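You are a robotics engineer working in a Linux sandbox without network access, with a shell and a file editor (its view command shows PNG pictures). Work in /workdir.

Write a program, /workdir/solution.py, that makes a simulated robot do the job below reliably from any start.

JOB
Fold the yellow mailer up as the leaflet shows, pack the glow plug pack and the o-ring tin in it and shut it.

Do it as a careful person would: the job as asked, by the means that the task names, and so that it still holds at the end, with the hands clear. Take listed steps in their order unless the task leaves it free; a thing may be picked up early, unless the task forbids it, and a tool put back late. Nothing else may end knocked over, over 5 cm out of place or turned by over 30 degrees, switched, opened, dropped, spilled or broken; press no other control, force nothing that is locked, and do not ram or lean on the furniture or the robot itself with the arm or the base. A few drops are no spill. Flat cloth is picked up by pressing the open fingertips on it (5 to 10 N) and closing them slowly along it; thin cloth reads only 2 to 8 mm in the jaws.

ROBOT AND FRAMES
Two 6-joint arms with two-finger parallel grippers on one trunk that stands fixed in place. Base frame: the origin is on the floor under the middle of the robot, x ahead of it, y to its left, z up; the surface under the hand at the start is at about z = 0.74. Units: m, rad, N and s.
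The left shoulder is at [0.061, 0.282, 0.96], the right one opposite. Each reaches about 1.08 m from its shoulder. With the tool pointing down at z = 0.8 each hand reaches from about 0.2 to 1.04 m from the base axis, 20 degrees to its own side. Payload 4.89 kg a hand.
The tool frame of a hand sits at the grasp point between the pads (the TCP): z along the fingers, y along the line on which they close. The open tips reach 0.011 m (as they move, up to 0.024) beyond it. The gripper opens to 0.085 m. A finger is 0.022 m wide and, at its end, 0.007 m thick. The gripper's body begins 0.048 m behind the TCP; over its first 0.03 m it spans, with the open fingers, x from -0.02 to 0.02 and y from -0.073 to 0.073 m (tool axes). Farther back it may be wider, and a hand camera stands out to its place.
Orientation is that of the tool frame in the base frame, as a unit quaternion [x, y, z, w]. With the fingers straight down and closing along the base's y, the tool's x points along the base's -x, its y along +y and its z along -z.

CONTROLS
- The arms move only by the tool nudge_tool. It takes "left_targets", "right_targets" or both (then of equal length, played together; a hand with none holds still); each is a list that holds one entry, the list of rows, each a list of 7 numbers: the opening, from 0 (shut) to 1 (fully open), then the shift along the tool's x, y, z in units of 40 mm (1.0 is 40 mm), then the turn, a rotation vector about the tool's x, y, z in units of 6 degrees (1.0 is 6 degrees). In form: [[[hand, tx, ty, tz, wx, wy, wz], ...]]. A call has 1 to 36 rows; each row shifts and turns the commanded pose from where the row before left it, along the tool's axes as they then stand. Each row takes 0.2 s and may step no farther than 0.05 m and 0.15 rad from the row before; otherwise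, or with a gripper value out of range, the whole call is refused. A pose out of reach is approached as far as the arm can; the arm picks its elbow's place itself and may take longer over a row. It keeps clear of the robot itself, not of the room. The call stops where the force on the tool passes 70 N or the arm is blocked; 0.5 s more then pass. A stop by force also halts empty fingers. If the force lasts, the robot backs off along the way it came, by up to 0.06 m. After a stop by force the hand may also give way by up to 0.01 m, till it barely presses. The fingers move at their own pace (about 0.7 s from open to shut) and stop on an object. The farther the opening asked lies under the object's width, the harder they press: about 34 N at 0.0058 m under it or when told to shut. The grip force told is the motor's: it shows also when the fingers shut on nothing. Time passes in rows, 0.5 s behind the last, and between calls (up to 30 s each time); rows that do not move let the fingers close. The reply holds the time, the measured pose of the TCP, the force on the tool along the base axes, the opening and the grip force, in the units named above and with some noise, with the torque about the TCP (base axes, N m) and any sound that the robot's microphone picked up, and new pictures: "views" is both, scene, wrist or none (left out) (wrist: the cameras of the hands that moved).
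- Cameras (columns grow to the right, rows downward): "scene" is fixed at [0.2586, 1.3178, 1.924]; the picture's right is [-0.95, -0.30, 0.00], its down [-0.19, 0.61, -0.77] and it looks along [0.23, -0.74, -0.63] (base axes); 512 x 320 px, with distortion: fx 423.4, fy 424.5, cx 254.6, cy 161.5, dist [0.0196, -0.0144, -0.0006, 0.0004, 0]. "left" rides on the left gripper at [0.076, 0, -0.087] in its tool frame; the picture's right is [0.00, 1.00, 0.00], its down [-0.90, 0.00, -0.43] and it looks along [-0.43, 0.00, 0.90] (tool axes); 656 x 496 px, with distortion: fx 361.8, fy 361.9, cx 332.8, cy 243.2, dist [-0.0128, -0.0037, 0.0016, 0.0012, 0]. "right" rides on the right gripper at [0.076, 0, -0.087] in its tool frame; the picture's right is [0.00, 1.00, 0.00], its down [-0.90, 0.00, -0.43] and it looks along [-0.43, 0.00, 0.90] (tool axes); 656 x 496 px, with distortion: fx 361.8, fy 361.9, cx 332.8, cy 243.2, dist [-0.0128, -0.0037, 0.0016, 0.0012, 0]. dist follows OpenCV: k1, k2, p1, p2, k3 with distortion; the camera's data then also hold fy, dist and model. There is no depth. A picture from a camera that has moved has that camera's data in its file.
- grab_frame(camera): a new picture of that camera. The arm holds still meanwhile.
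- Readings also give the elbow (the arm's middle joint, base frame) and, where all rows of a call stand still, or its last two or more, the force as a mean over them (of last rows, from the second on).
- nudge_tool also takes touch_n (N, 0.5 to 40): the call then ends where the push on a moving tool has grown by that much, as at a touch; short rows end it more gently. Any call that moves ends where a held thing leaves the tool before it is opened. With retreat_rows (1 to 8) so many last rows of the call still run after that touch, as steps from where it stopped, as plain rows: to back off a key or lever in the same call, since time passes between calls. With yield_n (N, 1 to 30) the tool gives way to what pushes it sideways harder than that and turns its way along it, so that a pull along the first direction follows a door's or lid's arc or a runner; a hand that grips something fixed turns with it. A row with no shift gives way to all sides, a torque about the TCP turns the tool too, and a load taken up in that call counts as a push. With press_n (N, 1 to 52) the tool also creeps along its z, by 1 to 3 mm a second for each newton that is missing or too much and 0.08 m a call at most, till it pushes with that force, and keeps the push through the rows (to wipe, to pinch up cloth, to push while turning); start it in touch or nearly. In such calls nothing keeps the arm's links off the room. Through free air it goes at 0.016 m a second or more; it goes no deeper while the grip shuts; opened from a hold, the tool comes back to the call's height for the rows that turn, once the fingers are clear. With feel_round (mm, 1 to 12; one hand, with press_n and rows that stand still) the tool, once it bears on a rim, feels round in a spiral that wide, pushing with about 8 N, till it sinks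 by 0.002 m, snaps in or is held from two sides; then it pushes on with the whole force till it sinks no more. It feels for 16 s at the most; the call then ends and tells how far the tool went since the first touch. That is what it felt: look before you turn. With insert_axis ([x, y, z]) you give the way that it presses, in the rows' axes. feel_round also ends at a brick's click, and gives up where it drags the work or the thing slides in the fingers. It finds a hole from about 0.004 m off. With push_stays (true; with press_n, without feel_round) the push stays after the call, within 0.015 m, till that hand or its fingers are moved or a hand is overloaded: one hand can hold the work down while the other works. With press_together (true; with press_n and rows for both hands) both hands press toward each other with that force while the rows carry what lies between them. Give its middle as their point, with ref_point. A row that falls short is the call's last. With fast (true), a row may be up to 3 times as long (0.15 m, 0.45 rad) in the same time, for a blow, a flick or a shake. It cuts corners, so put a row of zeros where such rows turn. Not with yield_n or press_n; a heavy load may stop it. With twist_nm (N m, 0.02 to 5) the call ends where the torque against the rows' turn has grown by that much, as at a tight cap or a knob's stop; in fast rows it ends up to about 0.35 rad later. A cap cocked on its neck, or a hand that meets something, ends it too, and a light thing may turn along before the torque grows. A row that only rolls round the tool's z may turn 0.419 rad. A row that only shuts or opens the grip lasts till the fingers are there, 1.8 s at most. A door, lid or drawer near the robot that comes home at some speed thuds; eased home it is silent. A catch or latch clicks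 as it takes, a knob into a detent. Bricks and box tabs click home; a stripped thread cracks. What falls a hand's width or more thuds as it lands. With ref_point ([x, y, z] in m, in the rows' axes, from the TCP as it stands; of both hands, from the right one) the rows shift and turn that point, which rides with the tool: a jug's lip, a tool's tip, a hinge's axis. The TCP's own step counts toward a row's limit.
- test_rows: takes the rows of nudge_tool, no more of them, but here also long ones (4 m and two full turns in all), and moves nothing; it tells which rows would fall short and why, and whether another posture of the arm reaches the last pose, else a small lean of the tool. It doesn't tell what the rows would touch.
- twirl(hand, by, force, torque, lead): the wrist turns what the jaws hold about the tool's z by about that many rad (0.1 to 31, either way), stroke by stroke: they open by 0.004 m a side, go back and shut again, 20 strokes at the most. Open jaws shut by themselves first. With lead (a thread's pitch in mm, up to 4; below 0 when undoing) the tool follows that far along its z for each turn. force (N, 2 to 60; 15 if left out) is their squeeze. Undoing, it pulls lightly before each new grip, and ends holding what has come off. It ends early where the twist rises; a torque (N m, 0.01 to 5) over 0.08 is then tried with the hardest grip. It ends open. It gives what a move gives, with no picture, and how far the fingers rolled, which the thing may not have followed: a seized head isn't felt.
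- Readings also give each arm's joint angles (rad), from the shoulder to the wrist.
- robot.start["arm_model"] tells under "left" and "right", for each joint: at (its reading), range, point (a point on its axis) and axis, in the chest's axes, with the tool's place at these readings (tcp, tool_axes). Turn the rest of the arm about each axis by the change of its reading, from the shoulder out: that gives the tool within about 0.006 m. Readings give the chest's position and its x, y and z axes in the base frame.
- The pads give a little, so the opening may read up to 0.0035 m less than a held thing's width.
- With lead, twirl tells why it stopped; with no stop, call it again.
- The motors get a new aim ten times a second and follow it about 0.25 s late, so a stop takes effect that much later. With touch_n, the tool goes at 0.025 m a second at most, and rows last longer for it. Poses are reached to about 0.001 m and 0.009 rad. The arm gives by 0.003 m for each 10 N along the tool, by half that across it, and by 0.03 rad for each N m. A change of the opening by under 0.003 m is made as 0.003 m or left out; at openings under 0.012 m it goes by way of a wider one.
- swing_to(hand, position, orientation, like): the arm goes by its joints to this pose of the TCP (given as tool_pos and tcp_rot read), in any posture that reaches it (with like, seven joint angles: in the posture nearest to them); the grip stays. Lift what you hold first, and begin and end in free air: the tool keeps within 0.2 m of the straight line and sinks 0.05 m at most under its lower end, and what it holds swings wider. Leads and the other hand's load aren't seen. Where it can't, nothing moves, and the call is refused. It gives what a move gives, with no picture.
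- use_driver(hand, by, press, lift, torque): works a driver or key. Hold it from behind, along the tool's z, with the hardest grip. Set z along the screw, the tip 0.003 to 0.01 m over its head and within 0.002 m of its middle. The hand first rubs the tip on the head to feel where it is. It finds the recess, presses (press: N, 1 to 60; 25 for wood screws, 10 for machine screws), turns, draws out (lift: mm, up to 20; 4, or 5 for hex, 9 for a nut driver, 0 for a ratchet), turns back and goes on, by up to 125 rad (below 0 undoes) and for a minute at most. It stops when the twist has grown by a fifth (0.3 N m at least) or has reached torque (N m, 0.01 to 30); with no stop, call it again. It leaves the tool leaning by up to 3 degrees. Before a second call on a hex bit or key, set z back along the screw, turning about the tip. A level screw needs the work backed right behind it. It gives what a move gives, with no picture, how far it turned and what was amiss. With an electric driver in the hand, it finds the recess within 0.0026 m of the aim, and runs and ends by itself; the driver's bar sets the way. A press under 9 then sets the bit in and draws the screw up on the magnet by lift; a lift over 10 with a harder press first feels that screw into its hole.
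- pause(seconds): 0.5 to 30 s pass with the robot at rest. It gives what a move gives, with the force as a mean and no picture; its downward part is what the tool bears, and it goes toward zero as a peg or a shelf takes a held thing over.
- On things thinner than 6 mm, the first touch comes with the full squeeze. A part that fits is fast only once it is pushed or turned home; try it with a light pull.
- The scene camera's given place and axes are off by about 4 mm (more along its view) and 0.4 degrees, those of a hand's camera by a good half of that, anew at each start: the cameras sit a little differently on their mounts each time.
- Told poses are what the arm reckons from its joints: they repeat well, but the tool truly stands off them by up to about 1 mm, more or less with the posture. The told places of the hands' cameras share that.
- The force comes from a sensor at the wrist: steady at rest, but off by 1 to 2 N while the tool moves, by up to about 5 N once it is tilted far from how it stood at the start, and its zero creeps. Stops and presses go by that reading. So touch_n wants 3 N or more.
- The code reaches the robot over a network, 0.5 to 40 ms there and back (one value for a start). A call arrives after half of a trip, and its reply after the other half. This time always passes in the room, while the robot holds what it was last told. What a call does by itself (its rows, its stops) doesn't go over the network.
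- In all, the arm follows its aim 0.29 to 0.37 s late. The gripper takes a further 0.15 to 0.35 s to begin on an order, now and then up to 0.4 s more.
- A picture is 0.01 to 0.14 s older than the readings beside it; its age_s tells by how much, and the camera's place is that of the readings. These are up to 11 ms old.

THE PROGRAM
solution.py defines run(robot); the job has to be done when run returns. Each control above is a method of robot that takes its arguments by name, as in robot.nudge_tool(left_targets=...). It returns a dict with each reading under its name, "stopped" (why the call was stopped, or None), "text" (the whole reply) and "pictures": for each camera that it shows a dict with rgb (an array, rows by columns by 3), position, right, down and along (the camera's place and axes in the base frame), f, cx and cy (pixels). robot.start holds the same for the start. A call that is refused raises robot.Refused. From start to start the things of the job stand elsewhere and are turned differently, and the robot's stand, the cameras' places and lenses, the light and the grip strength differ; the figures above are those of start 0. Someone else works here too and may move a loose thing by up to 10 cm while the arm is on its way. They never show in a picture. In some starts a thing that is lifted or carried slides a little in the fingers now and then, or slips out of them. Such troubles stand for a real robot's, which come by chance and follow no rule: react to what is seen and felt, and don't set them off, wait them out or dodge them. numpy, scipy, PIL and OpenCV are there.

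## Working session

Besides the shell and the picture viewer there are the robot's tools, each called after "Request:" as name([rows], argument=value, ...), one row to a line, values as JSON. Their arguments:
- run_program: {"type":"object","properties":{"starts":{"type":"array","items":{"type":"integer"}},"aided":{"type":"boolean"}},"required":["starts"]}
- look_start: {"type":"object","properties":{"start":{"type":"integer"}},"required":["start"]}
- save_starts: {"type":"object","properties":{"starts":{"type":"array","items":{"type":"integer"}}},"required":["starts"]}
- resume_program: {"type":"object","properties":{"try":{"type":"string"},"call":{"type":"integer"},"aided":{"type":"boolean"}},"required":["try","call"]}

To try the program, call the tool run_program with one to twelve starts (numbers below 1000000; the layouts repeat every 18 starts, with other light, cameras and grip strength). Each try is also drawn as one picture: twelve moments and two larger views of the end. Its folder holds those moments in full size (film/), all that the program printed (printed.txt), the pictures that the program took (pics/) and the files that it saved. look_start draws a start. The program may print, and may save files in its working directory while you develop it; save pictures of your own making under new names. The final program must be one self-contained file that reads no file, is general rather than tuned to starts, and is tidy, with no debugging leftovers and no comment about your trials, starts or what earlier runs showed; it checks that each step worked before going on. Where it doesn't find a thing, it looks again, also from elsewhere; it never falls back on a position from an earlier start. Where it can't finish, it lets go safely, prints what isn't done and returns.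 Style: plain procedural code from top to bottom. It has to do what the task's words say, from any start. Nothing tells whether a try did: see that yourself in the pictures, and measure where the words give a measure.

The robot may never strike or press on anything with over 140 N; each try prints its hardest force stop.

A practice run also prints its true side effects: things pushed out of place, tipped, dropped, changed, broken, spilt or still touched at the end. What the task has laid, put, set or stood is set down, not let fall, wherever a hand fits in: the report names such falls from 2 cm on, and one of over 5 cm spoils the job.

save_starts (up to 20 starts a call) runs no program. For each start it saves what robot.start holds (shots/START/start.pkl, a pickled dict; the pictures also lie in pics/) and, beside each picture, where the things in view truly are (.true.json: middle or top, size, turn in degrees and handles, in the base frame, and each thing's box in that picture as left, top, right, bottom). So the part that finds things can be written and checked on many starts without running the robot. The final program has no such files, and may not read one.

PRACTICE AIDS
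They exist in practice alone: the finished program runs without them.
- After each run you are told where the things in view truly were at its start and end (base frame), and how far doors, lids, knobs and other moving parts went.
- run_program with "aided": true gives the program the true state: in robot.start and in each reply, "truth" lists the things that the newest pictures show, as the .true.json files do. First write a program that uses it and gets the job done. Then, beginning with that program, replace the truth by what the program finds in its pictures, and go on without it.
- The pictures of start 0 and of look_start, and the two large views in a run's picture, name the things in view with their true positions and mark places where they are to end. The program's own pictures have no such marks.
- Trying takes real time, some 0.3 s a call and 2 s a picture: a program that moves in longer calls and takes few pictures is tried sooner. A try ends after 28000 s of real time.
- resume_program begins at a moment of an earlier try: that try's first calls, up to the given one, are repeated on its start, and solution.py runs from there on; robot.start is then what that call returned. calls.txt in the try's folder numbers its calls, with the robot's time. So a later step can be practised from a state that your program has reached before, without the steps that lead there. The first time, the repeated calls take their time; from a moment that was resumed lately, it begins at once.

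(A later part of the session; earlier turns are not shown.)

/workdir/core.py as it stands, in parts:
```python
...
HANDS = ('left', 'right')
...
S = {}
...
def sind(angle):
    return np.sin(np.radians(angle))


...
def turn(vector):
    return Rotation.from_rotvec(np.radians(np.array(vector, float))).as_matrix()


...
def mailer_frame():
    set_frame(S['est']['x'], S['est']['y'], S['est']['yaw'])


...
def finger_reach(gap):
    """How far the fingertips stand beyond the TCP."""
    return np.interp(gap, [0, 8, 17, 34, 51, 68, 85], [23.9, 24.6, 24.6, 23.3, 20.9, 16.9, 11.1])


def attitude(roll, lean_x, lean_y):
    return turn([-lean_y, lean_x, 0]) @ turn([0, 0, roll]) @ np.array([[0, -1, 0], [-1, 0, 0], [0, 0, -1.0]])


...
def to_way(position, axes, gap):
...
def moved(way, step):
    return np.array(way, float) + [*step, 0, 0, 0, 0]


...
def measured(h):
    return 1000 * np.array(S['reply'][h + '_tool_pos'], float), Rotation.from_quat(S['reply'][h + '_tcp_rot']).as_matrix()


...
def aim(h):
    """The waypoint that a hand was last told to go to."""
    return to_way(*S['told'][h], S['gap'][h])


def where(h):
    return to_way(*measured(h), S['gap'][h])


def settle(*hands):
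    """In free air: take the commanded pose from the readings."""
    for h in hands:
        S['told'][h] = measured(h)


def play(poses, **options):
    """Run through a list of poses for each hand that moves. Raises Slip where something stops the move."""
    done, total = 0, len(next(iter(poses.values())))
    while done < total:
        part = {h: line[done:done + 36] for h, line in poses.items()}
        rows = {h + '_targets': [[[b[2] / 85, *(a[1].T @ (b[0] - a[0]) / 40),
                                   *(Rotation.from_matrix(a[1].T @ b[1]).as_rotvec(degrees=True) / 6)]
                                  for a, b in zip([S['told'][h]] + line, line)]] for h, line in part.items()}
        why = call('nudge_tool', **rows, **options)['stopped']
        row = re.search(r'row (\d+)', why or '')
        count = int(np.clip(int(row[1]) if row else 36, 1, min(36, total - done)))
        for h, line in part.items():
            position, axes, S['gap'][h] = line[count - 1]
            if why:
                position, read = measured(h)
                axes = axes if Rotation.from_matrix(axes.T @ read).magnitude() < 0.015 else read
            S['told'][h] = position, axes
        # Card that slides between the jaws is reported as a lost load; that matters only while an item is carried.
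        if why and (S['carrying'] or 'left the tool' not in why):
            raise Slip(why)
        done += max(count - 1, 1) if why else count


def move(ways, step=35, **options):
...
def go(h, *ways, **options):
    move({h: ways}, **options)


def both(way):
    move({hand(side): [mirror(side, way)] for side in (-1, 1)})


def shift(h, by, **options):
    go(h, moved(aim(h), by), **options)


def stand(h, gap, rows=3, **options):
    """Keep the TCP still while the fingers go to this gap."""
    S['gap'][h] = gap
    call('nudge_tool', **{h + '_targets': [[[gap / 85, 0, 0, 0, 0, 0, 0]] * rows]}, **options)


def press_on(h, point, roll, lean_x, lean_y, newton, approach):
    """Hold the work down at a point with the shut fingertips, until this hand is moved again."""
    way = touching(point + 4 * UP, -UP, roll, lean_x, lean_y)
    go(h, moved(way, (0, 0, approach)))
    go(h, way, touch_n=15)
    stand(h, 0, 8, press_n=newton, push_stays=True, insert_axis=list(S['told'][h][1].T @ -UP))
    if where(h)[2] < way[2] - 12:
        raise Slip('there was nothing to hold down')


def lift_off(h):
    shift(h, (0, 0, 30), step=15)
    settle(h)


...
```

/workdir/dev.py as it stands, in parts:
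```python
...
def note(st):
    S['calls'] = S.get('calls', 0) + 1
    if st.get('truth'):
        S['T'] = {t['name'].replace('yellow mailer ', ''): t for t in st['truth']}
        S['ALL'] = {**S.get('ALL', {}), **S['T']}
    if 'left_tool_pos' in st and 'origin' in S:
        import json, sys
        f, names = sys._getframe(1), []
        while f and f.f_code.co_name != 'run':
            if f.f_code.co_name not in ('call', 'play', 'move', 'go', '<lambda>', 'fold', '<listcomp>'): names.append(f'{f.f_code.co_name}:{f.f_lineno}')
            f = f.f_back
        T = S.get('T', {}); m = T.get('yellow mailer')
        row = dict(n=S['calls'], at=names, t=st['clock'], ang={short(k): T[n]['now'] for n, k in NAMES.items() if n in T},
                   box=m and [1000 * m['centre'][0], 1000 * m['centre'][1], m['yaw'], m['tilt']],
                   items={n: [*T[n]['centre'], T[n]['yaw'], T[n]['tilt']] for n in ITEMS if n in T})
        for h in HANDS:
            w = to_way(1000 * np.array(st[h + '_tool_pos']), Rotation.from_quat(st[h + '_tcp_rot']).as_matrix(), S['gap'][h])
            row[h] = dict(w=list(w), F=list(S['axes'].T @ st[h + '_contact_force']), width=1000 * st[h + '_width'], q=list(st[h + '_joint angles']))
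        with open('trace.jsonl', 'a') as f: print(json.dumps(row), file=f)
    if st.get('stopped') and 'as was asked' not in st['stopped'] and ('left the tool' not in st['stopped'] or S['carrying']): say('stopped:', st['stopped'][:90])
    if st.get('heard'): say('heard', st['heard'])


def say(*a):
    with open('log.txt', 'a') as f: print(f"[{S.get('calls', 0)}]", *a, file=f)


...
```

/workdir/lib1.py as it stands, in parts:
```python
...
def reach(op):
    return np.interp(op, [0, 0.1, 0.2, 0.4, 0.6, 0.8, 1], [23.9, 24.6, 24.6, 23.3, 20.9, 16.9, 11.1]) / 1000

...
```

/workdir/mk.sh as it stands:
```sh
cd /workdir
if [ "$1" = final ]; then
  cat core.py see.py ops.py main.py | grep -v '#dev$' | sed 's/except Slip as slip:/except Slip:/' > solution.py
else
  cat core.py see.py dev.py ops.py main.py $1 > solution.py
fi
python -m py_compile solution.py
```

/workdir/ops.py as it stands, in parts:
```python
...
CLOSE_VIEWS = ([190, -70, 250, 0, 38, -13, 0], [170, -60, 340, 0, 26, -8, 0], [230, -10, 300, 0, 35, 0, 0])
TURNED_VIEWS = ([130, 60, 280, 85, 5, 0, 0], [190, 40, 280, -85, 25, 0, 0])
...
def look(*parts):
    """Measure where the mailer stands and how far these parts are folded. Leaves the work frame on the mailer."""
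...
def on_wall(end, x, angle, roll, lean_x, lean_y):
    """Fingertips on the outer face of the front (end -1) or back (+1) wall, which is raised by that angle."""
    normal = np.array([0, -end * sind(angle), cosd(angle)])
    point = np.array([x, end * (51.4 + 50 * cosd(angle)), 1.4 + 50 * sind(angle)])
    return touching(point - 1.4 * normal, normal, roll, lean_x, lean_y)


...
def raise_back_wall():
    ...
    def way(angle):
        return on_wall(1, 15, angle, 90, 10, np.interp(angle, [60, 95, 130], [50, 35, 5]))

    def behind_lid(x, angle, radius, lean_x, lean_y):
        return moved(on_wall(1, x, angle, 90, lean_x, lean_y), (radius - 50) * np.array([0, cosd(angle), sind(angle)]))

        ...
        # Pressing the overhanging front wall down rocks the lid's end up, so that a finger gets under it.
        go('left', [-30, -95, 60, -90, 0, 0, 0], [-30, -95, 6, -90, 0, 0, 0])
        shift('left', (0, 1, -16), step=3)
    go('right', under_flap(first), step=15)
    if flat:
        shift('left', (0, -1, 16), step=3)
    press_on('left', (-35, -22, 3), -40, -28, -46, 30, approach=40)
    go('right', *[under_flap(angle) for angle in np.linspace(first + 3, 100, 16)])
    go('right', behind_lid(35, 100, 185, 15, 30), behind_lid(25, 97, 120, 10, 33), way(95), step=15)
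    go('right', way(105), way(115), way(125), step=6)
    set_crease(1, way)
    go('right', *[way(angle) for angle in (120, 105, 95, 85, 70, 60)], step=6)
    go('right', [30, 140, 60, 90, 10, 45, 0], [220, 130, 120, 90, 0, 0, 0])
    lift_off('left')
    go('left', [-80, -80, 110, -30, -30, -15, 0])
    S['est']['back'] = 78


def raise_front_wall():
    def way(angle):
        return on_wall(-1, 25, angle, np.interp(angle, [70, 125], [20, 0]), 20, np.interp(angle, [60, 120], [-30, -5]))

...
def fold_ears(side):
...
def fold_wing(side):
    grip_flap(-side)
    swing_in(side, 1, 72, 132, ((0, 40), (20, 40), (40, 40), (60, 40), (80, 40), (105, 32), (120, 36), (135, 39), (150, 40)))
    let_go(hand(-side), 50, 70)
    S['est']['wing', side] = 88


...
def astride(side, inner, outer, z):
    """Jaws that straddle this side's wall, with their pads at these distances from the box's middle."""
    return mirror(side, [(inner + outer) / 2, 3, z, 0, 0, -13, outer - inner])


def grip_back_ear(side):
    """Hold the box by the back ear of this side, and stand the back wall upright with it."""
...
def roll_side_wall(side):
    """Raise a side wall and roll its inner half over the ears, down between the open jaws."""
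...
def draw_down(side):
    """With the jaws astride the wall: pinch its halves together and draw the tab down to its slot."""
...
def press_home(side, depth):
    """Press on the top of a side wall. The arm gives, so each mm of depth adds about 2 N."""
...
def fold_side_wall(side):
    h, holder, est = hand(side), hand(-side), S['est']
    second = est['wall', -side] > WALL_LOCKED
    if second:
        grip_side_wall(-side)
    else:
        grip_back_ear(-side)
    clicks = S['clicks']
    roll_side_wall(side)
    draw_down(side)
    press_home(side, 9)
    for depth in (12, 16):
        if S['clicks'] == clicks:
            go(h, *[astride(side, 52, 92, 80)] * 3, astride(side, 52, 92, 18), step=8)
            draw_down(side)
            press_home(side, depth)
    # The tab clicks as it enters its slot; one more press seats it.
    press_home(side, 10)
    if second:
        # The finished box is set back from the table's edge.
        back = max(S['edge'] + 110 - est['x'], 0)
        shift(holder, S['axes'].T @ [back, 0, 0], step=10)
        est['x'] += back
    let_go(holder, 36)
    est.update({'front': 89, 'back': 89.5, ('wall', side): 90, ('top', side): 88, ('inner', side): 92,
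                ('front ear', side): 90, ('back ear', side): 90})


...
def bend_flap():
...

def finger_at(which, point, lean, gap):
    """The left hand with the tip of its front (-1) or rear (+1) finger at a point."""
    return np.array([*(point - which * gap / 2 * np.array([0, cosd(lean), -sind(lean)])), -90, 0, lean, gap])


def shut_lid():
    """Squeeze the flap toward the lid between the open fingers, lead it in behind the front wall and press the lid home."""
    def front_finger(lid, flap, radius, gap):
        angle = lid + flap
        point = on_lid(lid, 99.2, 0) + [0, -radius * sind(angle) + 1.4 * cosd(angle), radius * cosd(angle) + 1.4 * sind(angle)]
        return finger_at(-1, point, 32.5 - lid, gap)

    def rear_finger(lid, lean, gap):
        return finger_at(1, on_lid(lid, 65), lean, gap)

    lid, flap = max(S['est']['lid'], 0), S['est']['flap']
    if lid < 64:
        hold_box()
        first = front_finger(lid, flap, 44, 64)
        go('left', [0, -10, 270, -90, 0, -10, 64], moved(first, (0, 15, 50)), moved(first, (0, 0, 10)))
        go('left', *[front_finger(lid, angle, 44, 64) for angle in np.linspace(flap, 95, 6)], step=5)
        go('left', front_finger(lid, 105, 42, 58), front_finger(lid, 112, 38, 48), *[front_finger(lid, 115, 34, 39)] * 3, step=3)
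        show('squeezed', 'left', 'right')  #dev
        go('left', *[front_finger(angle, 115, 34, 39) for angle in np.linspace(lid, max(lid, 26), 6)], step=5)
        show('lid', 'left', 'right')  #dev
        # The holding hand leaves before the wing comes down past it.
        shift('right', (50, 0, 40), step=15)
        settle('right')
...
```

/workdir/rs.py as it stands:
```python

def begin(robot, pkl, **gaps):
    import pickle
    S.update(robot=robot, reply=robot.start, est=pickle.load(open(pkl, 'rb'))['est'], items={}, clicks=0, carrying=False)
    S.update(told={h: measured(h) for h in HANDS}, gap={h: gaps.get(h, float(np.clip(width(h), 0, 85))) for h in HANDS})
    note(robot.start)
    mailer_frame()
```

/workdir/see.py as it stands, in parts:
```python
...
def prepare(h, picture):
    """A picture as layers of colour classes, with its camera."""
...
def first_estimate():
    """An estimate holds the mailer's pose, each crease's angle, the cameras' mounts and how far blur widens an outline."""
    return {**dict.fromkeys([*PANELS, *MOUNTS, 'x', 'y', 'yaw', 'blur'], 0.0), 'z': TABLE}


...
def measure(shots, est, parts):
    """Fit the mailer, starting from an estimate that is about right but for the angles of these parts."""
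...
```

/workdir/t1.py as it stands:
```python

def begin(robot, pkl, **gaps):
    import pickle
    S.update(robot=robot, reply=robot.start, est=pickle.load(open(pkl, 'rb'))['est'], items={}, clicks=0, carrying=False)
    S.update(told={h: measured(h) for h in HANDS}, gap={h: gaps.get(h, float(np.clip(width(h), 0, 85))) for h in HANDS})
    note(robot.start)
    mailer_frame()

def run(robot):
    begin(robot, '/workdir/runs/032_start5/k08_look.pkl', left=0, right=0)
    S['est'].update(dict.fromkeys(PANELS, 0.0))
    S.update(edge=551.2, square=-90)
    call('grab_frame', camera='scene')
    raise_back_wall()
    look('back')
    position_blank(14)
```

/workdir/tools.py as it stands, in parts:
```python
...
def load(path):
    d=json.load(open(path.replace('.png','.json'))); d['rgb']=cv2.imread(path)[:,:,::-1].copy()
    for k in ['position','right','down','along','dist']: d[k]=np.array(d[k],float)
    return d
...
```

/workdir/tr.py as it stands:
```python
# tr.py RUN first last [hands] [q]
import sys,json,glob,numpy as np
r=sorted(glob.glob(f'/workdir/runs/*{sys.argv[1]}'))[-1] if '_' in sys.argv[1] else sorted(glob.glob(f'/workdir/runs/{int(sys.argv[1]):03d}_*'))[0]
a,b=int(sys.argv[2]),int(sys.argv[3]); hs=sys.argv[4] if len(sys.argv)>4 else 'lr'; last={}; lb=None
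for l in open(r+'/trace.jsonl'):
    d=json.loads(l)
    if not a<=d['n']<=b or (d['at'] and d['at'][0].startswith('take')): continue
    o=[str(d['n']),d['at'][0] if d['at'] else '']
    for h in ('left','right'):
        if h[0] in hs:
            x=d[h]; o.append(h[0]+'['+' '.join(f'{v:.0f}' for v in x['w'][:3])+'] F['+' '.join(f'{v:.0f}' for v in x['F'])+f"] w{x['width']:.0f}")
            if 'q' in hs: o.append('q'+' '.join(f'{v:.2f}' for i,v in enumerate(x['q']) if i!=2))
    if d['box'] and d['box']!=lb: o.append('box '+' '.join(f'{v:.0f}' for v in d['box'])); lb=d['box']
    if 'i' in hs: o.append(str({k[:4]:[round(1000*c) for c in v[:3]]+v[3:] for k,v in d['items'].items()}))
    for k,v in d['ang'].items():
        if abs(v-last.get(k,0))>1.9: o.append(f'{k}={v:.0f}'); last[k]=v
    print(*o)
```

```bash
cd /workdir && cat > tmp/dry.py <<'E'
import sys,pickle
src=''.join(open(f'/workdir/{f}.py').read() for f in ('core','see','ops','main'))
exec('\n'.join(l for l in src.split('\n') if not l.endswith('#dev')))
ST=pickle.load(open('/workdir/shots/0/start.pkl','rb')); AM=ST['arm_model']; IDX=[0,1,3,4,5,6]
def fk(h,q):
    m=AM[h]; R=np.eye(3); p=np.zeros(3); ax=[]; pts=[]
    for k,i in enumerate(IDX):
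        a=R@np.array(m['axis'][i]); c=R@np.array(m['point'][i])+p; ax.append(a); pts.append(c)
        r=Rotation.from_rotvec(a*(q[k]-m['at'][i])).as_matrix(); R,p=r@R,r@(p-c)+c
    return R@np.array(m['tcp'])+p,R@np.array(m['tool_axes']).T,np.array(ax),np.array(pts)
def ik(h,q,pos,axes):
    lo,hi=np.array(AM[h]['range'])[IDX].T; pos=pos/1000-[0,0,0.96]; q=q.copy(); q[2]=max(q[2],0.3)
    for _ in range(40):
        p,R,ax,pts=fk(h,q); e=np.r_[pos-p,0.3*Rotation.from_matrix(axes@R.T).as_rotvec()]
        if np.abs(e).max()<2e-4: break
        J=np.r_[np.cross(ax,p-pts).T,0.3*ax.T]; d=np.linalg.solve(J.T@J+1e-4*np.eye(6),J.T@e)
        q=np.clip(q+d*min(1,0.3/np.abs(d).max()),lo,hi)
    return q,1000*np.linalg.norm(e),pts
Q={}; REC={}
def play(poses,**o):
    f=sys._getframe(1)
    while f.f_code.co_name in ('move','go','shift','both','press_on','pinch','let_go','lift_off'): f=f.f_back
    for h,line in poses.items():
        for pos,axes,gap in line:
            Q[h],err,pts=ik(h,Q[h],pos,axes)
            # spare reach in mm: how far the wrist could still go out
            spare=1000*(np.linalg.norm((pts[2]-pts[1])*[1,0,1]*0+[0.4247,0,0])+0.3922)-1000*np.sqrt(0.4247**2+0.3922**2+2*0.4247*0.3922*np.cos(Q[h][2]))-err
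            r=REC.setdefault((f.f_code.co_name,f.f_lineno,h),[1e9,1e9,1e9,None])
            if spare<r[0]: r[0]=spare; r[3]=np.round(to_way(pos,axes,gap)).astype(int)
            r[1]=min(r[1],1000*pts[3:,2].min()+220); r[2]=min(r[2],abs(np.sin(Q[h][4])))
        S['told'][h]=line[-1][:2]; S['gap'][h]=line[-1][2]
def call(*a,**k): return {}
def measured(h): return S['told'][h]
def force(h): return np.zeros(3)
def pinch(h,a,b,c,t): go(h,a,b,c)
def position_blank(s): mailer_frame()
def reset(x,y=0,yaw=-90):
    S.update(est=first_estimate(),clicks=0,edge=x-58,square=-90,carrying=False); S['est'].update(x=x,y=y,yaw=yaw); mailer_frame()
    S['told']={h:(1000*np.array(ST[h+'_tool_pos']),Rotation.from_quat(ST[h+'_tcp_rot']).as_matrix()) for h in HANDS}; S['gap']={h:0 for h in HANDS}
    for h in HANDS: Q[h]=np.array(ST[h+'_joint angles'])[IDX]
    REC.clear()
def report(lim=25):
    for k,r in REC.items():
        if r[0]<lim or r[1]<75 or r[2]<0.25: print(*k,f'spare {r[0]:.0f} wrist z {r[1]:.0f} sin {r[2]:.2f}',r[3])
def view(): mailer_frame(); both(CLOSE_VIEWS[0])
def whole():
    for w in (*TURNED_VIEWS,*CLOSE_VIEWS): both(w)
    view(); raise_back_wall(); view(); raise_front_wall(); view()
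    for s in (1,-1): fold_ears(s); view()
    for s in (-1,1): fold_side_wall(s); view()
    for s in (-1,1): fold_wing(s); view()
    bend_flap(); view(); shut_lid()
if __name__=='__main__':
    for x in map(float,sys.argv[1:]):
        print('== x',x); reset(x); whole(); report()
E
python tmp/dry.py 557 612 654
```

```text
== x 557.0
raise_back_wall 917 right spare 0 wrist z 155 sin 0.94 [ 30 140  60  90  10  45   0]
shut_lid 1141 left spare 6 wrist z 318 sin 0.80 [  0  62 223 -90   0  32  64]
== x 612.0
view 45 right spare -1274 wrist z 255 sin 0.55 [198 -14 214  25  27  -9   0]
set_crease 883 right spare -38 wrist z 188 sin 0.98 [ 19 -18  25   0  20  -5   0]
raise_back_wall 916 right spare -333 wrist z -92 sin 0.94 [20 81 30 90 10 50  0]
raise_back_wall 917 right spare -859 wrist z -99 sin 0.88 [139 134  94  90   4  19   0]
raise_front_wall 929 right spare -1354 wrist z 323 sin 0.91 [  25 -150   40   20   20  -30    0]
raise_front_wall 931 right spare -11 wrist z 323 sin 0.95 [ 19 -31  42   0  20  -5   0]
raise_front_wall 933 right spare -29 wrist z 323 sin 0.96 [ 19 -23  30   1  20  -5   0]
swing_in 954 right spare -165 wrist z 323 sin 0.67 [135  88 147   0  50   0   0]
swing_in 955 right spare -152 wrist z 252 sin 0.63 [109  38  21   0  50   0   0]
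swing_in 957 right spare -133 wrist z 271 sin 0.63 [92 27 21  0 50  0  0]
swing_in 958 right spare -115 wrist z 277 sin 0.64 [125  21  42   0  50   0   0]
fold_ears 966 right spare 13 wrist z 324 sin 0.90 [ 42 -51  22  90  20   0   0]
fold_ears 967 right spare 11 wrist z 323 sin 0.97 [ 42 -51  20  90  20   0   0]
fold_ears 972 right spare 12 wrist z 323 sin 0.97 [ 42 -51  22  90  20   0   0]
grip_back_ear 1011 right spare -46 wrist z 490 sin 0.93 [80 31 22  0  0 -8  0]
grip_back_ear 1012 right spare -46 wrist z 381 sin 0.97 [80 31 22  0  0 -8  0]
grip_back_ear 1013 right spare -20 wrist z 323 sin 0.97 [ 80  28  13   0   0 -18   0]
rock 1028 right spare -25 wrist z 323 sin 0.97 [ 82  28  14  -1   8 -18   0]
fold_side_wall 1095 right spare -20 wrist z 323 sin 0.97 [ 80  28  13   0   0 -18   0]
roll_side_wall 1046 right spare -35 wrist z 323 sin 0.73 [240   0  11   0  45   0   0]
roll_side_wall 1048 right spare -58 wrist z 323 sin 0.74 [195   0  11   0  45   0   0]
roll_side_wall 1050 right spare -47 wrist z 323 sin 0.76 [190  -8  14   0  45   0   0]
roll_side_wall 1051 right spare 14 wrist z 476 sin 0.99 [ 75   3  76   0   0 -13  55]
roll_side_wall 1052 right spare -9 wrist z 440 sin 0.99 [ 67   3  20   0   0 -13  38]
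draw_down 1058 right spare -4 wrist z 438 sin 0.99 [ 74   3  18   0   0 -13  23]
draw_down 1059 right spare -1 wrist z 421 sin 0.99 [ 81   3   9   0   0 -13   8]
draw_down 1060 right spare -1 wrist z 421 sin 0.99 [ 81   3   9   0   0 -13   8]
draw_down 1061 right spare 19 wrist z 511 sin 0.99 [ 80   3  76   0   0 -13   0]
press_home 1067 right spare 15 wrist z 501 sin 0.99 [ 80   3  66   0   0 -13   0]
press_home 1068 right spare 9 wrist z 481 sin 0.99 [ 80   3  48   0   0 -13   0]
press_home 1069 right spare 21 wrist z 514 sin 0.99 [ 80   3  80   0   0 -13   0]
fold_side_wall 1085 right spare -6 wrist z 437 sin 0.99 [ 72   3  18   0   0 -13  40]
grip_flap 985 right spare -47 wrist z 494 sin 0.89 [  0  52 172  90  20   0  50]
fold_wing 992 right spare -44 wrist z 492 sin 0.96 [  0  52 172  90  20   0   0]
hold_box 1103 right spare -33 wrist z 225 sin 0.54 [ 72 -34  73   0  57   0   0]
bend_flap 1113 right spare -26 wrist z 240 sin 0.54 [ 72 -34  88   0  57   0   0]
shut_lid 1141 left spare -798 wrist z -99 sin 0.80 [  0  62 223 -90   0  32  64]
shut_lid 1142 left spare -794 wrist z -99 sin 0.96 [  0  47 178 -90   0  32  64]
shut_lid 1143 left spare -792 wrist z -99 sin 0.96 [  0  36 136 -90   0  32  39]
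shut_lid 1144 left spare -856 wrist z -99 sin 0.96 [  0  20 131 -90   0  20  39]
shut_lid 1146 right spare -28 wrist z 231 sin 0.54 [ 82 -34  81   0  57   0   0]
shut_lid 1148 left spare -191 wrist z 168 sin 0.96 [  0   5 122 -90   0   6  39]
shut_lid 1149 left spare -65 wrist z 178 sin 0.97 [  0 -39  75 -90   0 -14  60]
shut_lid 1152 left spare -77 wrist z 217 sin 1.00 [  0 -40  75 -90   0 -10  60]
shut_lid 1154 left spare -88 wrist z 224 sin 1.00 [  0 -43 145 -90   0 -10  60]
== x 654.0
view 45 right spare -271 wrist z 142 sin 0.56 [ 36  44 241  84  21  -1  47]
raise_back_wall 913 right spare 24 wrist z 174 sin 0.56 [ 7 56 41 90 10 35  0]
set_crease 883 right spare -91 wrist z 188 sin 0.98 [ 19 -18  25   0  20  -5   0]
raise_back_wall 916 right spare -742 wrist z -99 sin 0.87 [ 6 71 38 90 10 44  0]
raise_back_wall 917 right spare -864 wrist z -99 sin 0.87 [139 134  94  90   4  19   0]
raise_front_wall 929 right spare -1367 wrist z 307 sin 0.46 [  53 -143   51   17   19  -26    0]
raise_front_wall 931 right spare -63 wrist z 323 sin 0.96 [ 19 -31  42   0  20  -5   0]
raise_front_wall 933 right spare -81 wrist z 323 sin 0.97 [ 19 -23  30   1  20  -5   0]
swing_in 954 right spare -232 wrist z 121 sin 0.64 [182  88 177   0  50   0   0]
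swing_in 955 right spare -206 wrist z 141 sin 0.62 [112  69 132   0  50   0   0]
swing_in 957 right spare -63 wrist z 186 sin 0.62 [56 16 21  0 50  0  0]
swing_in 958 right spare -99 wrist z 194 sin 0.64 [185  21 182   0  50   0   0]
fold_ears 966 right spare -77 wrist z 248 sin 0.79 [ 42 -55  22  90  20   0  45]
fold_ears 967 right spare -77 wrist z 247 sin 0.94 [ 42 -51  20  90  20   0   0]
fold_ears 972 right spare -77 wrist z 247 sin 0.94 [ 42 -54  22  90  20   0  45]
fold_ears 973 right spare -60 wrist z 270 sin 0.94 [ 53 -54  51  90  20   0  45]
grip_back_ear 1011 right spare -127 wrist z 231 sin 0.83 [80 31 22  0  0 -8  0]
grip_back_ear 1012 right spare -174 wrist z 231 sin 1.00 [ 80  28  18   0   0 -18   0]
grip_back_ear 1013 right spare -176 wrist z 264 sin 1.00 [ 80  28  13   0   0 -18   0]
rock 1028 right spare -176 wrist z 264 sin 0.99 [ 80  28  13   0   0 -18   0]
fold_side_wall 1095 right spare -176 wrist z 264 sin 1.00 [ 80  28  13   0   0 -18   0]
roll_side_wall 1046 right spare -2 wrist z 179 sin 0.73 [240   0  11   0  45   0   0]
roll_side_wall 1048 right spare -23 wrist z 181 sin 0.72 [195   0  11   0  45   0   0]
roll_side_wall 1050 right spare -96 wrist z 192 sin 0.72 [ 96   0 100   0  15 -13   0]
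roll_side_wall 1051 right spare -131 wrist z 296 sin 0.96 [ 75   3  76   0   0 -13  55]
roll_side_wall 1052 right spare -153 wrist z 257 sin 1.00 [ 67   3  20   0   0 -13  38]
draw_down 1058 right spare -152 wrist z 258 sin 1.00 [ 74   3  18   0   0 -13  23]
draw_down 1059 right spare -153 wrist z 254 sin 1.00 [ 81   3   9   0   0 -13   8]
draw_down 1060 right spare -153 wrist z 254 sin 1.00 [ 81   3   9   0   0 -13   8]
draw_down 1061 right spare -128 wrist z 299 sin 1.00 [ 80   3  76   0   0 -13   0]
press_home 1067 right spare -132 wrist z 293 sin 1.00 [ 80   3  66   0   0 -13   0]
press_home 1068 right spare -138 wrist z 280 sin 1.00 [ 80   3  48   0   0 -13   0]
press_home 1069 right spare -127 wrist z 302 sin 1.00 [ 80   3  80   0   0 -13   0]
fold_side_wall 1085 right spare -153 wrist z 256 sin 1.00 [ 72   3  18   0   0 -13  40]
grip_flap 985 right spare -300 wrist z 58 sin 0.79 [ 23  52 237  90  20   0  50]
fold_wing 992 right spare -301 wrist z 60 sin 0.94 [ 25  52 240  90  20   0  50]
shut_lid 1141 left spare -838 wrist z -99 sin 0.80 [  0  50 231 -90   0  25  64]
shut_lid 1142 left spare -799 wrist z -99 sin 0.96 [  0  47 178 -90   0  32  64]
shut_lid 1143 left spare -797 wrist z -99 sin 0.96 [  0  36 136 -90   0  32  39]
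shut_lid 1144 left spare -860 wrist z -99 sin 0.96 [  0  20 131 -90   0  20  39]
shut_lid 1148 left spare -214 wrist z 158 sin 0.97 [  0   5 122 -90   0   6  39]
shut_lid 1149 left spare -101 wrist z 168 sin 0.97 [  0 -39  75 -90   0 -14  60]
shut_lid 1152 left spare -112 wrist z 209 sin 1.00 [  0 -40  75 -90   0 -10  60]
shut_lid 1154 left spare -121 wrist z 216 sin 1.00 [  0 -43 145 -90   0 -10  60]
```

```bash
cd /workdir && python - <<'E'
s=open('tmp/dry.py').read()
a=s.index('def fk('); b=s.index("Q={}; REC={}")
s=s[:a]+'''def reach(h,pos,axes):
    sg=1 if h=='left' else -1; z=axes[:,2]; W=pos-242*z-[60,sg*420,960]
    q=np.arctan2(W[1],W[0])+sg*np.arcsin(133.3/np.hypot(*W[:2])); n=np.array([-np.sin(q),np.cos(q),0]); u=np.array([np.cos(q),np.sin(q),0])
    a5=np.cross(z,n); sn=np.linalg.norm(a5); w1=W-100*a5/sn
    return 817-np.hypot(w1@u,w1[2]),min(W[2],w1[2])+220,sn
'''+s[b:]
a=s.index("            Q[h],err,pts"); b=s.index("        S['told'][h]=line[-1][:2]")
s=s[:a]+'''            spare,wz,sn=reach(h,pos,axes)
            r=REC.setdefault((f.f_code.co_name,f.f_lineno,h),[1e9,1e9,1e9,None])
            if spare<r[0]: r[0]=spare; r[3]=np.round(to_way(pos,axes,gap)).astype(int)
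            r[1]=min(r[1],wz); r[2]=min(r[2],sn)
'''+s[b:]
s=s.replace("r[1]<75","r[1]<100")
open('tmp/dry.py','w').write(s)
E
python tmp/dry.py 557 654; python - <<'E'
exec(open('/workdir/tmp/dry.py').read().split("if __name__")[0])
for h in HANDS:
    q=ST[h+'_joint angles'][3]
    print(reach(h,1000*np.array(ST[h+'_tool_pos']),Rotation.from_quat(ST[h+'_tcp_rot']).as_matrix()), 817-np.sqrt(424.7**2+392.2**2+2*424.7*392.2*np.cos(q)))
E
```

```text
== x 557.0
raise_back_wall 911 left spare 384 wrist z 93 sin 0.99 [-30 -89  10 -86  -2  -3   0]
raise_back_wall 917 right spare 0 wrist z 221 sin 0.94 [ 30 140  60  90  10  45   0]
bend_flap 1109 left spare 235 wrist z 78 sin 0.95 [  0  51 172 -91 -20  -5   0]
shut_lid 1141 left spare 6 wrist z 402 sin 0.80 [  0  62 223 -90   0  32  64]
== x 654.0
raise_back_wall 911 left spare 309 wrist z 93 sin 0.98 [-30 -89  10 -86  -2  -3   0]
raise_back_wall 913 right spare 24 wrist z 255 sin 0.56 [ 7 56 41 90 10 35  0]
raise_back_wall 916 right spare -57 wrist z 197 sin 0.94 [20 81 30 90 10 50  0]
raise_back_wall 917 right spare -90 wrist z 221 sin 0.95 [ 30 140  60  90  10  45   0]
bend_flap 1109 left spare 151 wrist z 78 sin 0.95 [  0  51 172 -91 -20  -5   0]
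shut_lid 1141 left spare -77 wrist z 402 sin 0.80 [  0  62 223 -90   0  32  64]
shut_lid 1142 left spare -51 wrist z 360 sin 0.98 [  0  47 178 -90   0  32  64]
shut_lid 1143 left spare -35 wrist z 355 sin 0.98 [  0  36 136 -90   0  32  39]
shut_lid 1144 left spare -35 wrist z 360 sin 0.99 [  0  36 136 -90   0  32  39]
(np.float64(228.2454160081835), np.float64(509.5), np.float64(1.0)) 228.40311201186648
(np.float64(290.2656334893792), np.float64(495.0999999999999), np.float64(1.0)) 290.2787661256632
```

```bash
cd /workdir && python - <<'E'
s=open('core.py').read()
s=s.replace('''            S['told'][h] = position, axes
        # Card''','''            S['told'][h] = position, axes
            astray = np.linalg.norm(measured(h)[0] - position)
            if 'press_n' not in options and astray > 6 + 0.4 * np.linalg.norm(force(h)):
                say('astray', h, round(astray))  #dev
                settle(h)
                why = 'the arm fell short' if astray > 30 else why
        # Card''')
open('core.py','w').write(s)
s=open('ops.py').read()
s=s.replace("return on_wall(1, 15, angle, 90, 10, np.interp(angle, [60, 95, 130], [50, 35, 5]))","return on_wall(1, 15, angle, 90, np.interp(angle, [80, 115], [28, 10]), np.interp(angle, [75, 95, 130], [36, 33, 5]))")
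s=s.replace("behind_lid(25, 97, 120, 10, 33), way(95)","behind_lid(25, 97, 120, 15, 32), way(95)")
s=s.replace('''for angle in (120, 105, 95, 85, 70, 60)], step=6)
    go('right', [30, 140, 60, 90, 10, 45, 0], [220, 130, 120, 90, 0, 0, 0])''','''for angle in (120, 105, 95, 85, 70)], step=6)
    go('right', [70, 100, 45, 90, 28, 32, 0], [170, 105, 60, 90, 25, 20, 0], [220, 100, 120, 90, 0, 0, 0], step=20)''')
s=s.replace("back = max(S['edge'] + 110 - est['x'], 0)","back = max(min(S['edge'] + 110, 660) - est['x'], 0)")
s=s.replace("# The finished box is set back from the table's edge.","# The finished box is set back from the table's edge, but kept within reach.")
a=s.index("def finger_at"); b=s.index("def shut_lid")
s=s[:a]+'''def finger_at(which, point, lean, gap):
    """The left hand with the tip of its front (-1) or rear (+1) finger at a point.

    The farther it leans away from the robot, the more it tilts toward its own shoulder, which keeps the wrist within reach.
    """
    tilt = np.clip(1.4 * (lean - 8), 0, 35)
    axes = turn([-lean, 0, 0]) @ turn([0, -tilt, 0]) @ attitude(-90, 0, 0)
    tip = point + turn([-lean, 0, 0]) @ [0, -which * gap / 2, 9 * sind(tilt)]
    return to_way(S['origin'] + S['axes'] @ (tip - axes[:, 2] * finger_reach(gap)), S['axes'] @ axes, gap)


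'''+s[b:]
s=s.replace("go('left', [0, -10, 270, -90, 0, -10, 64], moved(first, (0, 15, 50)), moved(first, (0, 0, 10)))","go('left', [-20, -10, 270, -90, -15, 0, 64], moved(first, (0, 0, 45)), moved(first, (0, 0, 10)))")
open('ops.py','w').write(s)
E
python tmp/dry.py 654 | grep -v 'wrist z [0-9][0-9] '
cat rs.py > t1.py && cat >> t1.py <<'E'

def run(robot):
    import pickle
    begin(robot, '/workdir/runs/032_start3/k12_look.pkl', left=0, right=0)
    S['est'].update(pickle.load(open('/workdir/runs/032_start3/k11_look.pkl', 'rb'))['est'])
    S.update(edge=448.8, square=-90)
    look(('back ear', -1), ('front ear', -1))
    call('grab_frame', camera='scene')
    grip_back_ear(1)
    roll_side_wall(-1)
    draw_down(-1)
    call('grab_frame', camera='left'); call('grab_frame', camera='scene')
    press_home(-1, 9)
E
python - <<'E'
import pickle,glob
for p in sorted(glob.glob('/workdir/runs/032_start3/k*look.pkl'))[:6]: d=pickle.load(open(p,'rb')); print(p[-14:],d['call'],end='; ')
E
sh mk.sh t1.py
```

```text
== x 654.0
3/k08_look.pkl 90; 3/k09_look.pkl 108; 3/k10_look.pkl 128; 3/k11_look.pkl 148; 3/k12_look.pkl 202; 3/k13_look.pkl 205; 
```

Request:
resume_program(try="032_start3", call=145, aided=true)

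```text
start 3: the program ran to its end; ended at 346 s after 29 calls; force stops 0; side effects: spares mailer right back ear is still touched; spares mailer left inner is still touched; picture: runs/034_start3/film.png
truly, at the start (base frame, m): yellow mailer middle [0.633, -0.12, 0.741], turned -104.0 degrees; glow plug pack middle [0.718, 0.223, 0.748], turned 102.0 degrees; yellow mailer inside top [0.637, -0.121, 0.743], turned -104.0 degrees; o-ring tin middle [0.532, -0.498, 0.748], turned -88.0 degrees; yellow mailer left front ear middle [0.581, -0.001, 0.741], turned to -0.0 degrees (shut 90.0, open 0.0); yellow mailer right inner wall middle [0.589, -0.292, 0.741], turned to -0.0 degrees (shut 90.0, open 0.0); yellow mailer left inner wall middle [0.677, 0.053, 0.741], turned to -0.0 degrees (shut 90.0, open 0.0); yellow mailer right wall top middle [0.597, -0.261, 0.741], turned to -0.0 degrees (shut 90.0, open 0.0); yellow mailer left wall top middle [0.669, 0.022, 0.741], turned to -0.0 degrees (shut 90.0, open 0.0); yellow mailer right front ear middle [0.531, -0.199, 0.741], turned to -0.0 degrees (shut 90.0, open 0.0); yellow mailer right outer wall middle [0.605, -0.229, 0.741], turned to -0.0 degrees (shut 90.0, open 0.0); yellow mailer left outer wall middle [0.661, -0.01, 0.741], turned to -0.0 degrees (shut 90.0, open 0.0); yellow mailer right back ear middle [0.685, -0.239, 0.741], turned to 0.0 degrees (shut 90.0, open 0.0); yellow mailer front wall middle [0.555, -0.1, 0.741], turned to 0.0 degrees (shut 90.0, open 0.0); yellow mailer left back ear middle [0.736, -0.04, 0.741], turned to 0.0 degrees (shut 90.0, open 0.0); yellow mailer right lid wing middle [0.766, -0.25, 0.741], turned to 0.0 degrees (shut 90.0, open 0.0)
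truly, at the end (base frame, m): yellow mailer middle [0.517, 0.002, 0.742], turned -91.0 degrees; glow plug pack middle [0.714, 0.381, 0.748], turned 102.0 degrees; yellow mailer inside top [0.521, 0.002, 0.743], turned -91.0 degrees; o-ring tin middle [0.532, -0.498, 0.748], turned -88.0 degrees; yellow mailer right back ear middle [0.544, -0.08, 0.77], turned to 87.8 degrees (shut 90.0, open 0.0); yellow mailer left inner wall middle [0.519, 0.105, 0.802], turned to 66.6 degrees (shut 90.0, open 0.0); yellow mailer right outer wall middle [0.515, -0.111, 0.742], turned to 0.7 degrees (shut 90.0, open 0.0); yellow mailer right front ear middle [0.481, -0.079, 0.773], turned to 85.5 degrees (shut 90.0, open 0.0); yellow mailer left lid wing middle [0.572, 0.094, 0.851], turned to 0.0 degrees (shut 90.0, open 0.0); yellow mailer left front ear middle [0.485, 0.084, 0.773], turned to 85.8 degrees (shut 90.0, open 0.0); yellow mailer right lid wing middle [0.567, -0.093, 0.851], turned to 0.0 degrees (shut 90.0, open 0.0); yellow mailer right wall top middle [0.514, -0.144, 0.742], turned to 0.0 degrees (shut 90.0, open 0.0); yellow mailer left wall top middle [0.52, 0.129, 0.784], turned to 40.9 degrees (shut 90.0, open 0.0); yellow mailer left outer wall middle [0.519, 0.107, 0.761], turned to 41.7 degrees (shut 90.0, open 0.0); yellow mailer back wall middle [0.569, 0.001, 0.771], turned to 89.6 degrees (shut 90.0, open 0.0); yellow mailer lid middle [0.569, 0.0, 0.851], turned to -0.3 degrees (shut 90.0, open 0.0)
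truly, parts that move: yellow mailer left front ear turns from 90 (shut) to 0 (open) degrees: -0 at the start, -3.1 to 147.1 on the way, 85.8 at the end; yellow mailer right inner wall turns from 90 (shut) to 0 (open) degrees: -0 at the start, -0 to -0 on the way, -0 at the end; yellow mailer left inner wall turns from 90 (shut) to 0 (open) degrees: -0 at the start, -0 to 111.2 on the way, 66.6 at the end; yellow mailer right wall top turns from 90 (shut) to 0 (open) degrees: -0 at the start, -0 to -0 on the way, 0 at the end; yellow mailer left wall top turns from 90 (shut) to 0 (open) degrees: -0 at the start, -0 to 70.7 on the way, 40.9 at the end; yellow mailer right front ear turns from 90 (shut) to 0 (open) degrees: -0 at the start, -3.1 to 147.1 on the way, 85.5 at the end; yellow mailer right outer wall turns from 90 (shut) to 0 (open) degrees: -0 at the start, -0 to 7.5 on the way, 0.7 at the end; yellow mailer left outer wall turns from 90 (shut) to 0 (open) degrees: -0 at the start, -0 to 90.3 on the way, 41.7 at the end
```

```bash
cd /workdir && python tr.py 34 1 29 lr | cut -c1-190; grep -E 'click|astray|stopped' runs/034_start3/log.txt
```

```text
2 both:206 l[-190 -70 249] F[-1 -1 -1] w0 r[191 -70 250] F[-2 -0 4] w0 box 512 -1 -89 0 lfe=86 lbe=79 rfe=86 rbe=81
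6 pinch:236 l[-191 -73 249] F[-2 -1 -1] w0 r[83 32 98] F[0 -1 1] w34 front=81 back=72
7 pinch:237 l[-191 -73 249] F[-2 -2 -1] w0 r[83 33 24] F[-0 -1 1] w34
8 pinch:238 l[-191 -73 249] F[-2 -2 -1] w0 r[80 34 25] F[-0 -0 1] w3 box 514 1 -90 0 rbe=89
9 stand:216 l[-191 -73 249] F[-1 -2 -1] w0 r[80 34 25] F[-0 -0 0] w3
10 grip_back_ear:1099 l[-190 -73 249] F[-2 -2 -1] w0 r[80 28 19] F[-1 -2 2] w3 box 516 2 -92 0 back=89
11 shift:210 l[-190 -73 250] F[-2 -2 -1] w0 r[80 28 18] F[0 -6 12] w3
12 roll_side_wall:1133 l[-240 -1 11] F[-1 -3 1] w0 r[80 28 18] F[0 -6 12] w3
13 rock:1115 l[-241 -1 11] F[-0 -3 1] w0 r[82 28 19] F[1 -4 12] w3 box 517 2 -92 8 rwa=8
14 roll_side_wall:1135 l[-197 -0 11] F[-7 -3 1] w0 r[82 28 19] F[2 -3 12] w3
15 rock:1115 l[-195 -0 11] F[-2 -2 -0] w0 r[80 29 18] F[1 -5 12] w3 box 518 3 -92 0 lwa=11 lt=6 li=5 rbe=87 rwa=1
16 roll_side_wall:1137 l[-95 1 99] F[-2 -0 -0] w0 r[79 29 18] F[-0 -3 10] w3 box 516 2 -91 0 lfe=88 lbe=89 lwa=84 lt=9
17 roll_side_wall:1138 l[-75 4 72] F[-1 0 2] w56 r[79 29 18] F[-0 -2 11] w3 box 513 0 -89 0 lwa=90 lt=64 li=12 rbe=90
18 roll_side_wall:1140 l[-72 3 21] F[-1 -0 0] w26 r[80 28 18] F[-2 -2 1] w3 box 514 0 -89 0 lt=71 li=90
19 roll_side_wall:1140 l[-72 3 17] F[-2 0 -0] w26 r[80 29 18] F[-0 -3 1] w3 box 514 -1 -89 0
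20 draw_down:1146 l[-81 3 19] F[1 0 -0] w9 r[80 29 18] F[-2 -2 1] w3 box 514 0 -89 0 lt=69 li=111
21 draw_down:1148 l[-81 4 12] F[-2 -1 7] w9 r[80 29 18] F[-2 -3 1] w3 box 513 0 -89 0
22 shift:210 l[-81 3 12] F[0 1 0] w9 r[80 29 18] F[-3 -3 1] w3 box 513 0 -88 0
23 stand:216 l[-81 3 13] F[-1 -0 0] w36 r[80 29 18] F[-1 -3 1] w3 box 514 0 -89 0 lt=64 li=102
24 shift:210 l[-81 -11 72] F[0 1 -1] w36 r[80 29 18] F[-1 -2 1] w3 box 516 1 -90 0 lfe=86 lwa=65 lt=41 li=67
25 draw_down:1150 l[-80 3 76] F[-0 0 -1] w0 r[80 29 18] F[-1 -2 1] w3 box 517 2 -91 0 lbe=85 lwa=41 li=71 rbe=88
28 press_home:1156 l[-80 4 67] F[-1 0 2] w0 r[80 29 18] F[-2 -3 1] w3 lwa=38 lt=45 li=77
29 press_home:1157 l[-78 4 66] F[-0 -2 26] w0 r[80 29 18] F[-2 -2 0] w3 lfe=91
```

```bash
cd /workdir && cat rs.py > t1.py && cat >> t1.py <<'E'

def run(robot):
    begin(robot, '/workdir/runs/034_start3/k01_look.pkl', left=27.5, right=0)
    import pickle
    d = pickle.load(open('/workdir/runs/034_start3/k01_look.pkl', 'rb'))
    shots = [prepare(s['hand'], {**s['pic'], 'rgb': cv2.imdecode(s['pic']['rgb'], 1)}) for s in d['shots']]
    S['est'], _ = measure(shots, S['est'], [('back ear', -1), ('front ear', -1)]); mailer_frame()
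    call('grab_frame', camera='scene')
    side, h = -1, 'left'
    shift('right', (0, 0, -4), step=2)
    for z, inner in ((28, 80), (28, 85)):
        go(h, astride(side, 60, 85.5, z), step=4)
        go(h, *[astride(side, i, 85, z) for i in (64, 68, 72, 76, inner, inner, inner, inner)])
        for dz in (3, 6, 9, 12):
            go(h, astride(side, inner, 85, z - dz), step=1.5)
        if S['clicks']: break
        shift(h, (0, 0, where(h)[2] - aim(h)[2]))
        stand(h, 16, 4)
E
sh mk.sh t1.py
```

```text
(no output)
```

Request:
resume_program(try="034_start3", call=164, aided=true)

```text
start 3: the program ran to its end; ended at 359 s after 18 calls; force stops 0; side effects: spares mailer right back ear is still touched; spares mailer left inner is still touched; picture: runs/035_start3/film.png
truly, at the start (base frame, m): yellow mailer middle [0.633, -0.12, 0.741], turned -104.0 degrees; glow plug pack middle [0.718, 0.223, 0.748], turned 102.0 degrees; yellow mailer inside top [0.637, -0.121, 0.743], turned -104.0 degrees; o-ring tin middle [0.532, -0.498, 0.748], turned -88.0 degrees; yellow mailer left front ear middle [0.581, -0.001, 0.741], turned to -0.0 degrees (shut 90.0, open 0.0); yellow mailer right inner wall middle [0.589, -0.292, 0.741], turned to -0.0 degrees (shut 90.0, open 0.0); yellow mailer left inner wall middle [0.677, 0.053, 0.741], turned to -0.0 degrees (shut 90.0, open 0.0); yellow mailer right wall top middle [0.597, -0.261, 0.741], turned to -0.0 degrees (shut 90.0, open 0.0); yellow mailer left wall top middle [0.669, 0.022, 0.741], turned to -0.0 degrees (shut 90.0, open 0.0); yellow mailer right front ear middle [0.531, -0.199, 0.741], turned to -0.0 degrees (shut 90.0, open 0.0); yellow mailer right outer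 wall middle [0.605, -0.229, 0.741], turned to -0.0 degrees (shut 90.0, open 0.0); yellow mailer left outer wall middle [0.661, -0.01, 0.741], turned to -0.0 degrees (shut 90.0, open 0.0); yellow mailer right back ear middle [0.685, -0.239, 0.741], turned to 0.0 degrees (shut 90.0, open 0.0); yellow mailer front wall middle [0.555, -0.1, 0.741], turned to 0.0 degrees (shut 90.0, open 0.0); yellow mailer left back ear middle [0.736, -0.04, 0.741], turned to 0.0 degrees (shut 90.0, open 0.0); yellow mailer right lid wing middle [0.766, -0.25, 0.741], turned to 0.0 degrees (shut 90.0, open 0.0)
truly, at the end (base frame, m): yellow mailer middle [0.515, 0.002, 0.742], turned -89.0 degrees; glow plug pack middle [0.714, 0.381, 0.748], turned 102.0 degrees; yellow mailer inside top [0.519, 0.002, 0.743], turned -89.0 degrees; o-ring tin middle [0.532, -0.498, 0.748], turned -88.0 degrees; yellow mailer left wall top middle [0.514, 0.082, 0.802], turned to 61.1 degrees (shut 90.0, open 0.0); yellow mailer right back ear middle [0.545, -0.078, 0.769], turned to 89.3 degrees (shut 90.0, open 0.0); yellow mailer left inner wall middle [0.514, 0.076, 0.776], turned to 112.6 degrees (shut 90.0, open 0.0); yellow mailer left outer wall middle [0.514, 0.085, 0.771], turned to 89.8 degrees (shut 90.0, open 0.0); yellow mailer left front ear middle [0.481, 0.082, 0.773], turned to 89.5 degrees (shut 90.0, open 0.0); yellow mailer left back ear middle [0.543, 0.082, 0.77], turned to 89.5 degrees (shut 90.0, open 0.0); yellow mailer right front ear middle [0.482, -0.08, 0.773], turned to 85.5 degrees (shut 90.0, open 0.0); yellow mailer right outer wall middle [0.516, -0.111, 0.742], turned to 0.8 degrees (shut 90.0, open 0.0); yellow mailer right lid wing middle [0.567, -0.091, 0.851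], turned to 0.0 degrees (shut 90.0, open 0.0); yellow mailer right wall top middle [0.517, -0.144, 0.742], turned to 0.0 degrees (shut 90.0, open 0.0); yellow mailer left lid wing middle [0.565, 0.096, 0.851], turned to 0.0 degrees (shut 90.0, open 0.0); yellow mailer back wall middle [0.566, 0.002, 0.771], turned to 90.6 degrees (shut 90.0, open 0.0)
truly, parts that move: yellow mailer left front ear turns from 90 (shut) to 0 (open) degrees: -0 at the start, -0 to 89.9 on the way, 89.5 at the end; yellow mailer right inner wall turns from 90 (shut) to 0 (open) degrees: -0 at the start, -0 to -0 on the way, -0 at the end; yellow mailer left inner wall turns from 90 (shut) to 0 (open) degrees: -0 at the start, -0 to 119.7 on the way, 112.6 at the end; yellow mailer right wall top turns from 90 (shut) to 0 (open) degrees: -0 at the start, -0 to -0 on the way, 0 at the end; yellow mailer left wall top turns from 90 (shut) to 0 (open) degrees: -0 at the start, -0 to 70.7 on the way, 61.1 at the end; yellow mailer right front ear turns from 90 (shut) to 0 (open) degrees: -0 at the start, -0 to 85.6 on the way, 85.5 at the end; yellow mailer right outer wall turns from 90 (shut) to 0 (open) degrees: -0 at the start, -0 to 7.5 on the way, 0.8 at the end; yellow mailer left outer wall turns from 90 (shut) to 0 (open) degrees: -0 at the start, -0 to 90.4 on the way, 89.8 at the end
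```

```bash
cd /workdir && python - <<'E'
import json
for l in open('runs/035_start3/trace.jsonl'):
    d=json.loads(l); x=d['left']
    print(d['n'],[round(v,1) for v in x['w'][:3]],[round(v,1) for v in x['F']],round(x['width'],1),'R',[round(v) for v in d['right']['F']],d['ang'].get('lt'),d['ang'].get('li'),d['ang'].get('lwa'))
E
cat runs/035_start3/log.txt
```

```text
3 [-81.0, 2.9, 19.0] [1.0, 0.9, -0.6] 9.2 R [-1, -4, 9] 68.8 111.2 90.0
4 [-73.2, 2.3, 27.4] [-1.5, 0.3, -1.6] 25.9 R [-1, -4, 9] 58.9 97.6 89.1
5 [-81.2, 2.8, 27.6] [3.3, 1.2, -0.8] 9.2 R [-2, -3, 8] 62.5 117.2 90.3
6 [-81.5, 2.9, 26.2] [1.1, -0.9, 2.9] 9.2 R [-3, -3, 8] 62.7 117.0 90.3
7 [-81.5, 3.1, 26.2] [1.7, -0.0, 10.6] 9.2 R [-2, -3, 8] 62.7 117.0 90.3
8 [-81.5, 3.1, 26.1] [-0.9, -4.4, 18.3] 9.2 R [-3, -2, 7] 62.8 116.9 90.3
9 [-81.5, 3.1, 24.8] [-1.2, -5.2, 22.8] 9.2 R [-3, -2, 7] 64.0 115.8 90.3
10 [-81.5, 3.2, 24.8] [3.1, 1.5, 0.9] 9.2 R [-2, -3, 8] 64.3 115.5 90.2
11 [-82.7, 2.5, 24.0] [1.4, 0.5, 0.3] 16.4 R [-2, -3, 8] 63.7 112.1 89.9
12 [-73.3, 2.9, 26.4] [-2.2, 0.9, 0.0] 26.5 R [-2, -2, 8] 57.0 98.5 89.6
13 [-82.9, 3.1, 27.2] [6.4, 2.3, -0.3] 9.2 R [-6, -4, 7] 59.9 119.7 90.4
14 [-83.0, 3.2, 27.2] [4.9, 0.5, 5.4] 9.2 R [-6, -4, 7] 60.1 119.5 90.4
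15 [-83.0, 3.2, 27.2] [3.6, -1.2, 12.4] 9.2 R [-6, -3, 7] 60.4 119.2 90.4
16 [-83.0, 3.2, 27.1] [2.8, -2.7, 19.7] 9.2 R [-6, -2, 7] 60.7 118.9 90.4
17 [-83.0, 3.2, 27.0] [1.5, -3.5, 27.3] 9.2 R [-6, -2, 7] 61.4 118.3 90.4
18 [-83.0, 3.4, 27.1] [5.4, 1.3, 0.8] 9.2 R [-6, -4, 8] 61.6 118.0 90.3
19 [-82.6, 3.6, 26.6] [0.9, 1.4, -0.1] 16.4 R [-4, -4, 8] 61.1 112.6 89.8cat: runs/035_start3/log.txt: No such file or directory
```

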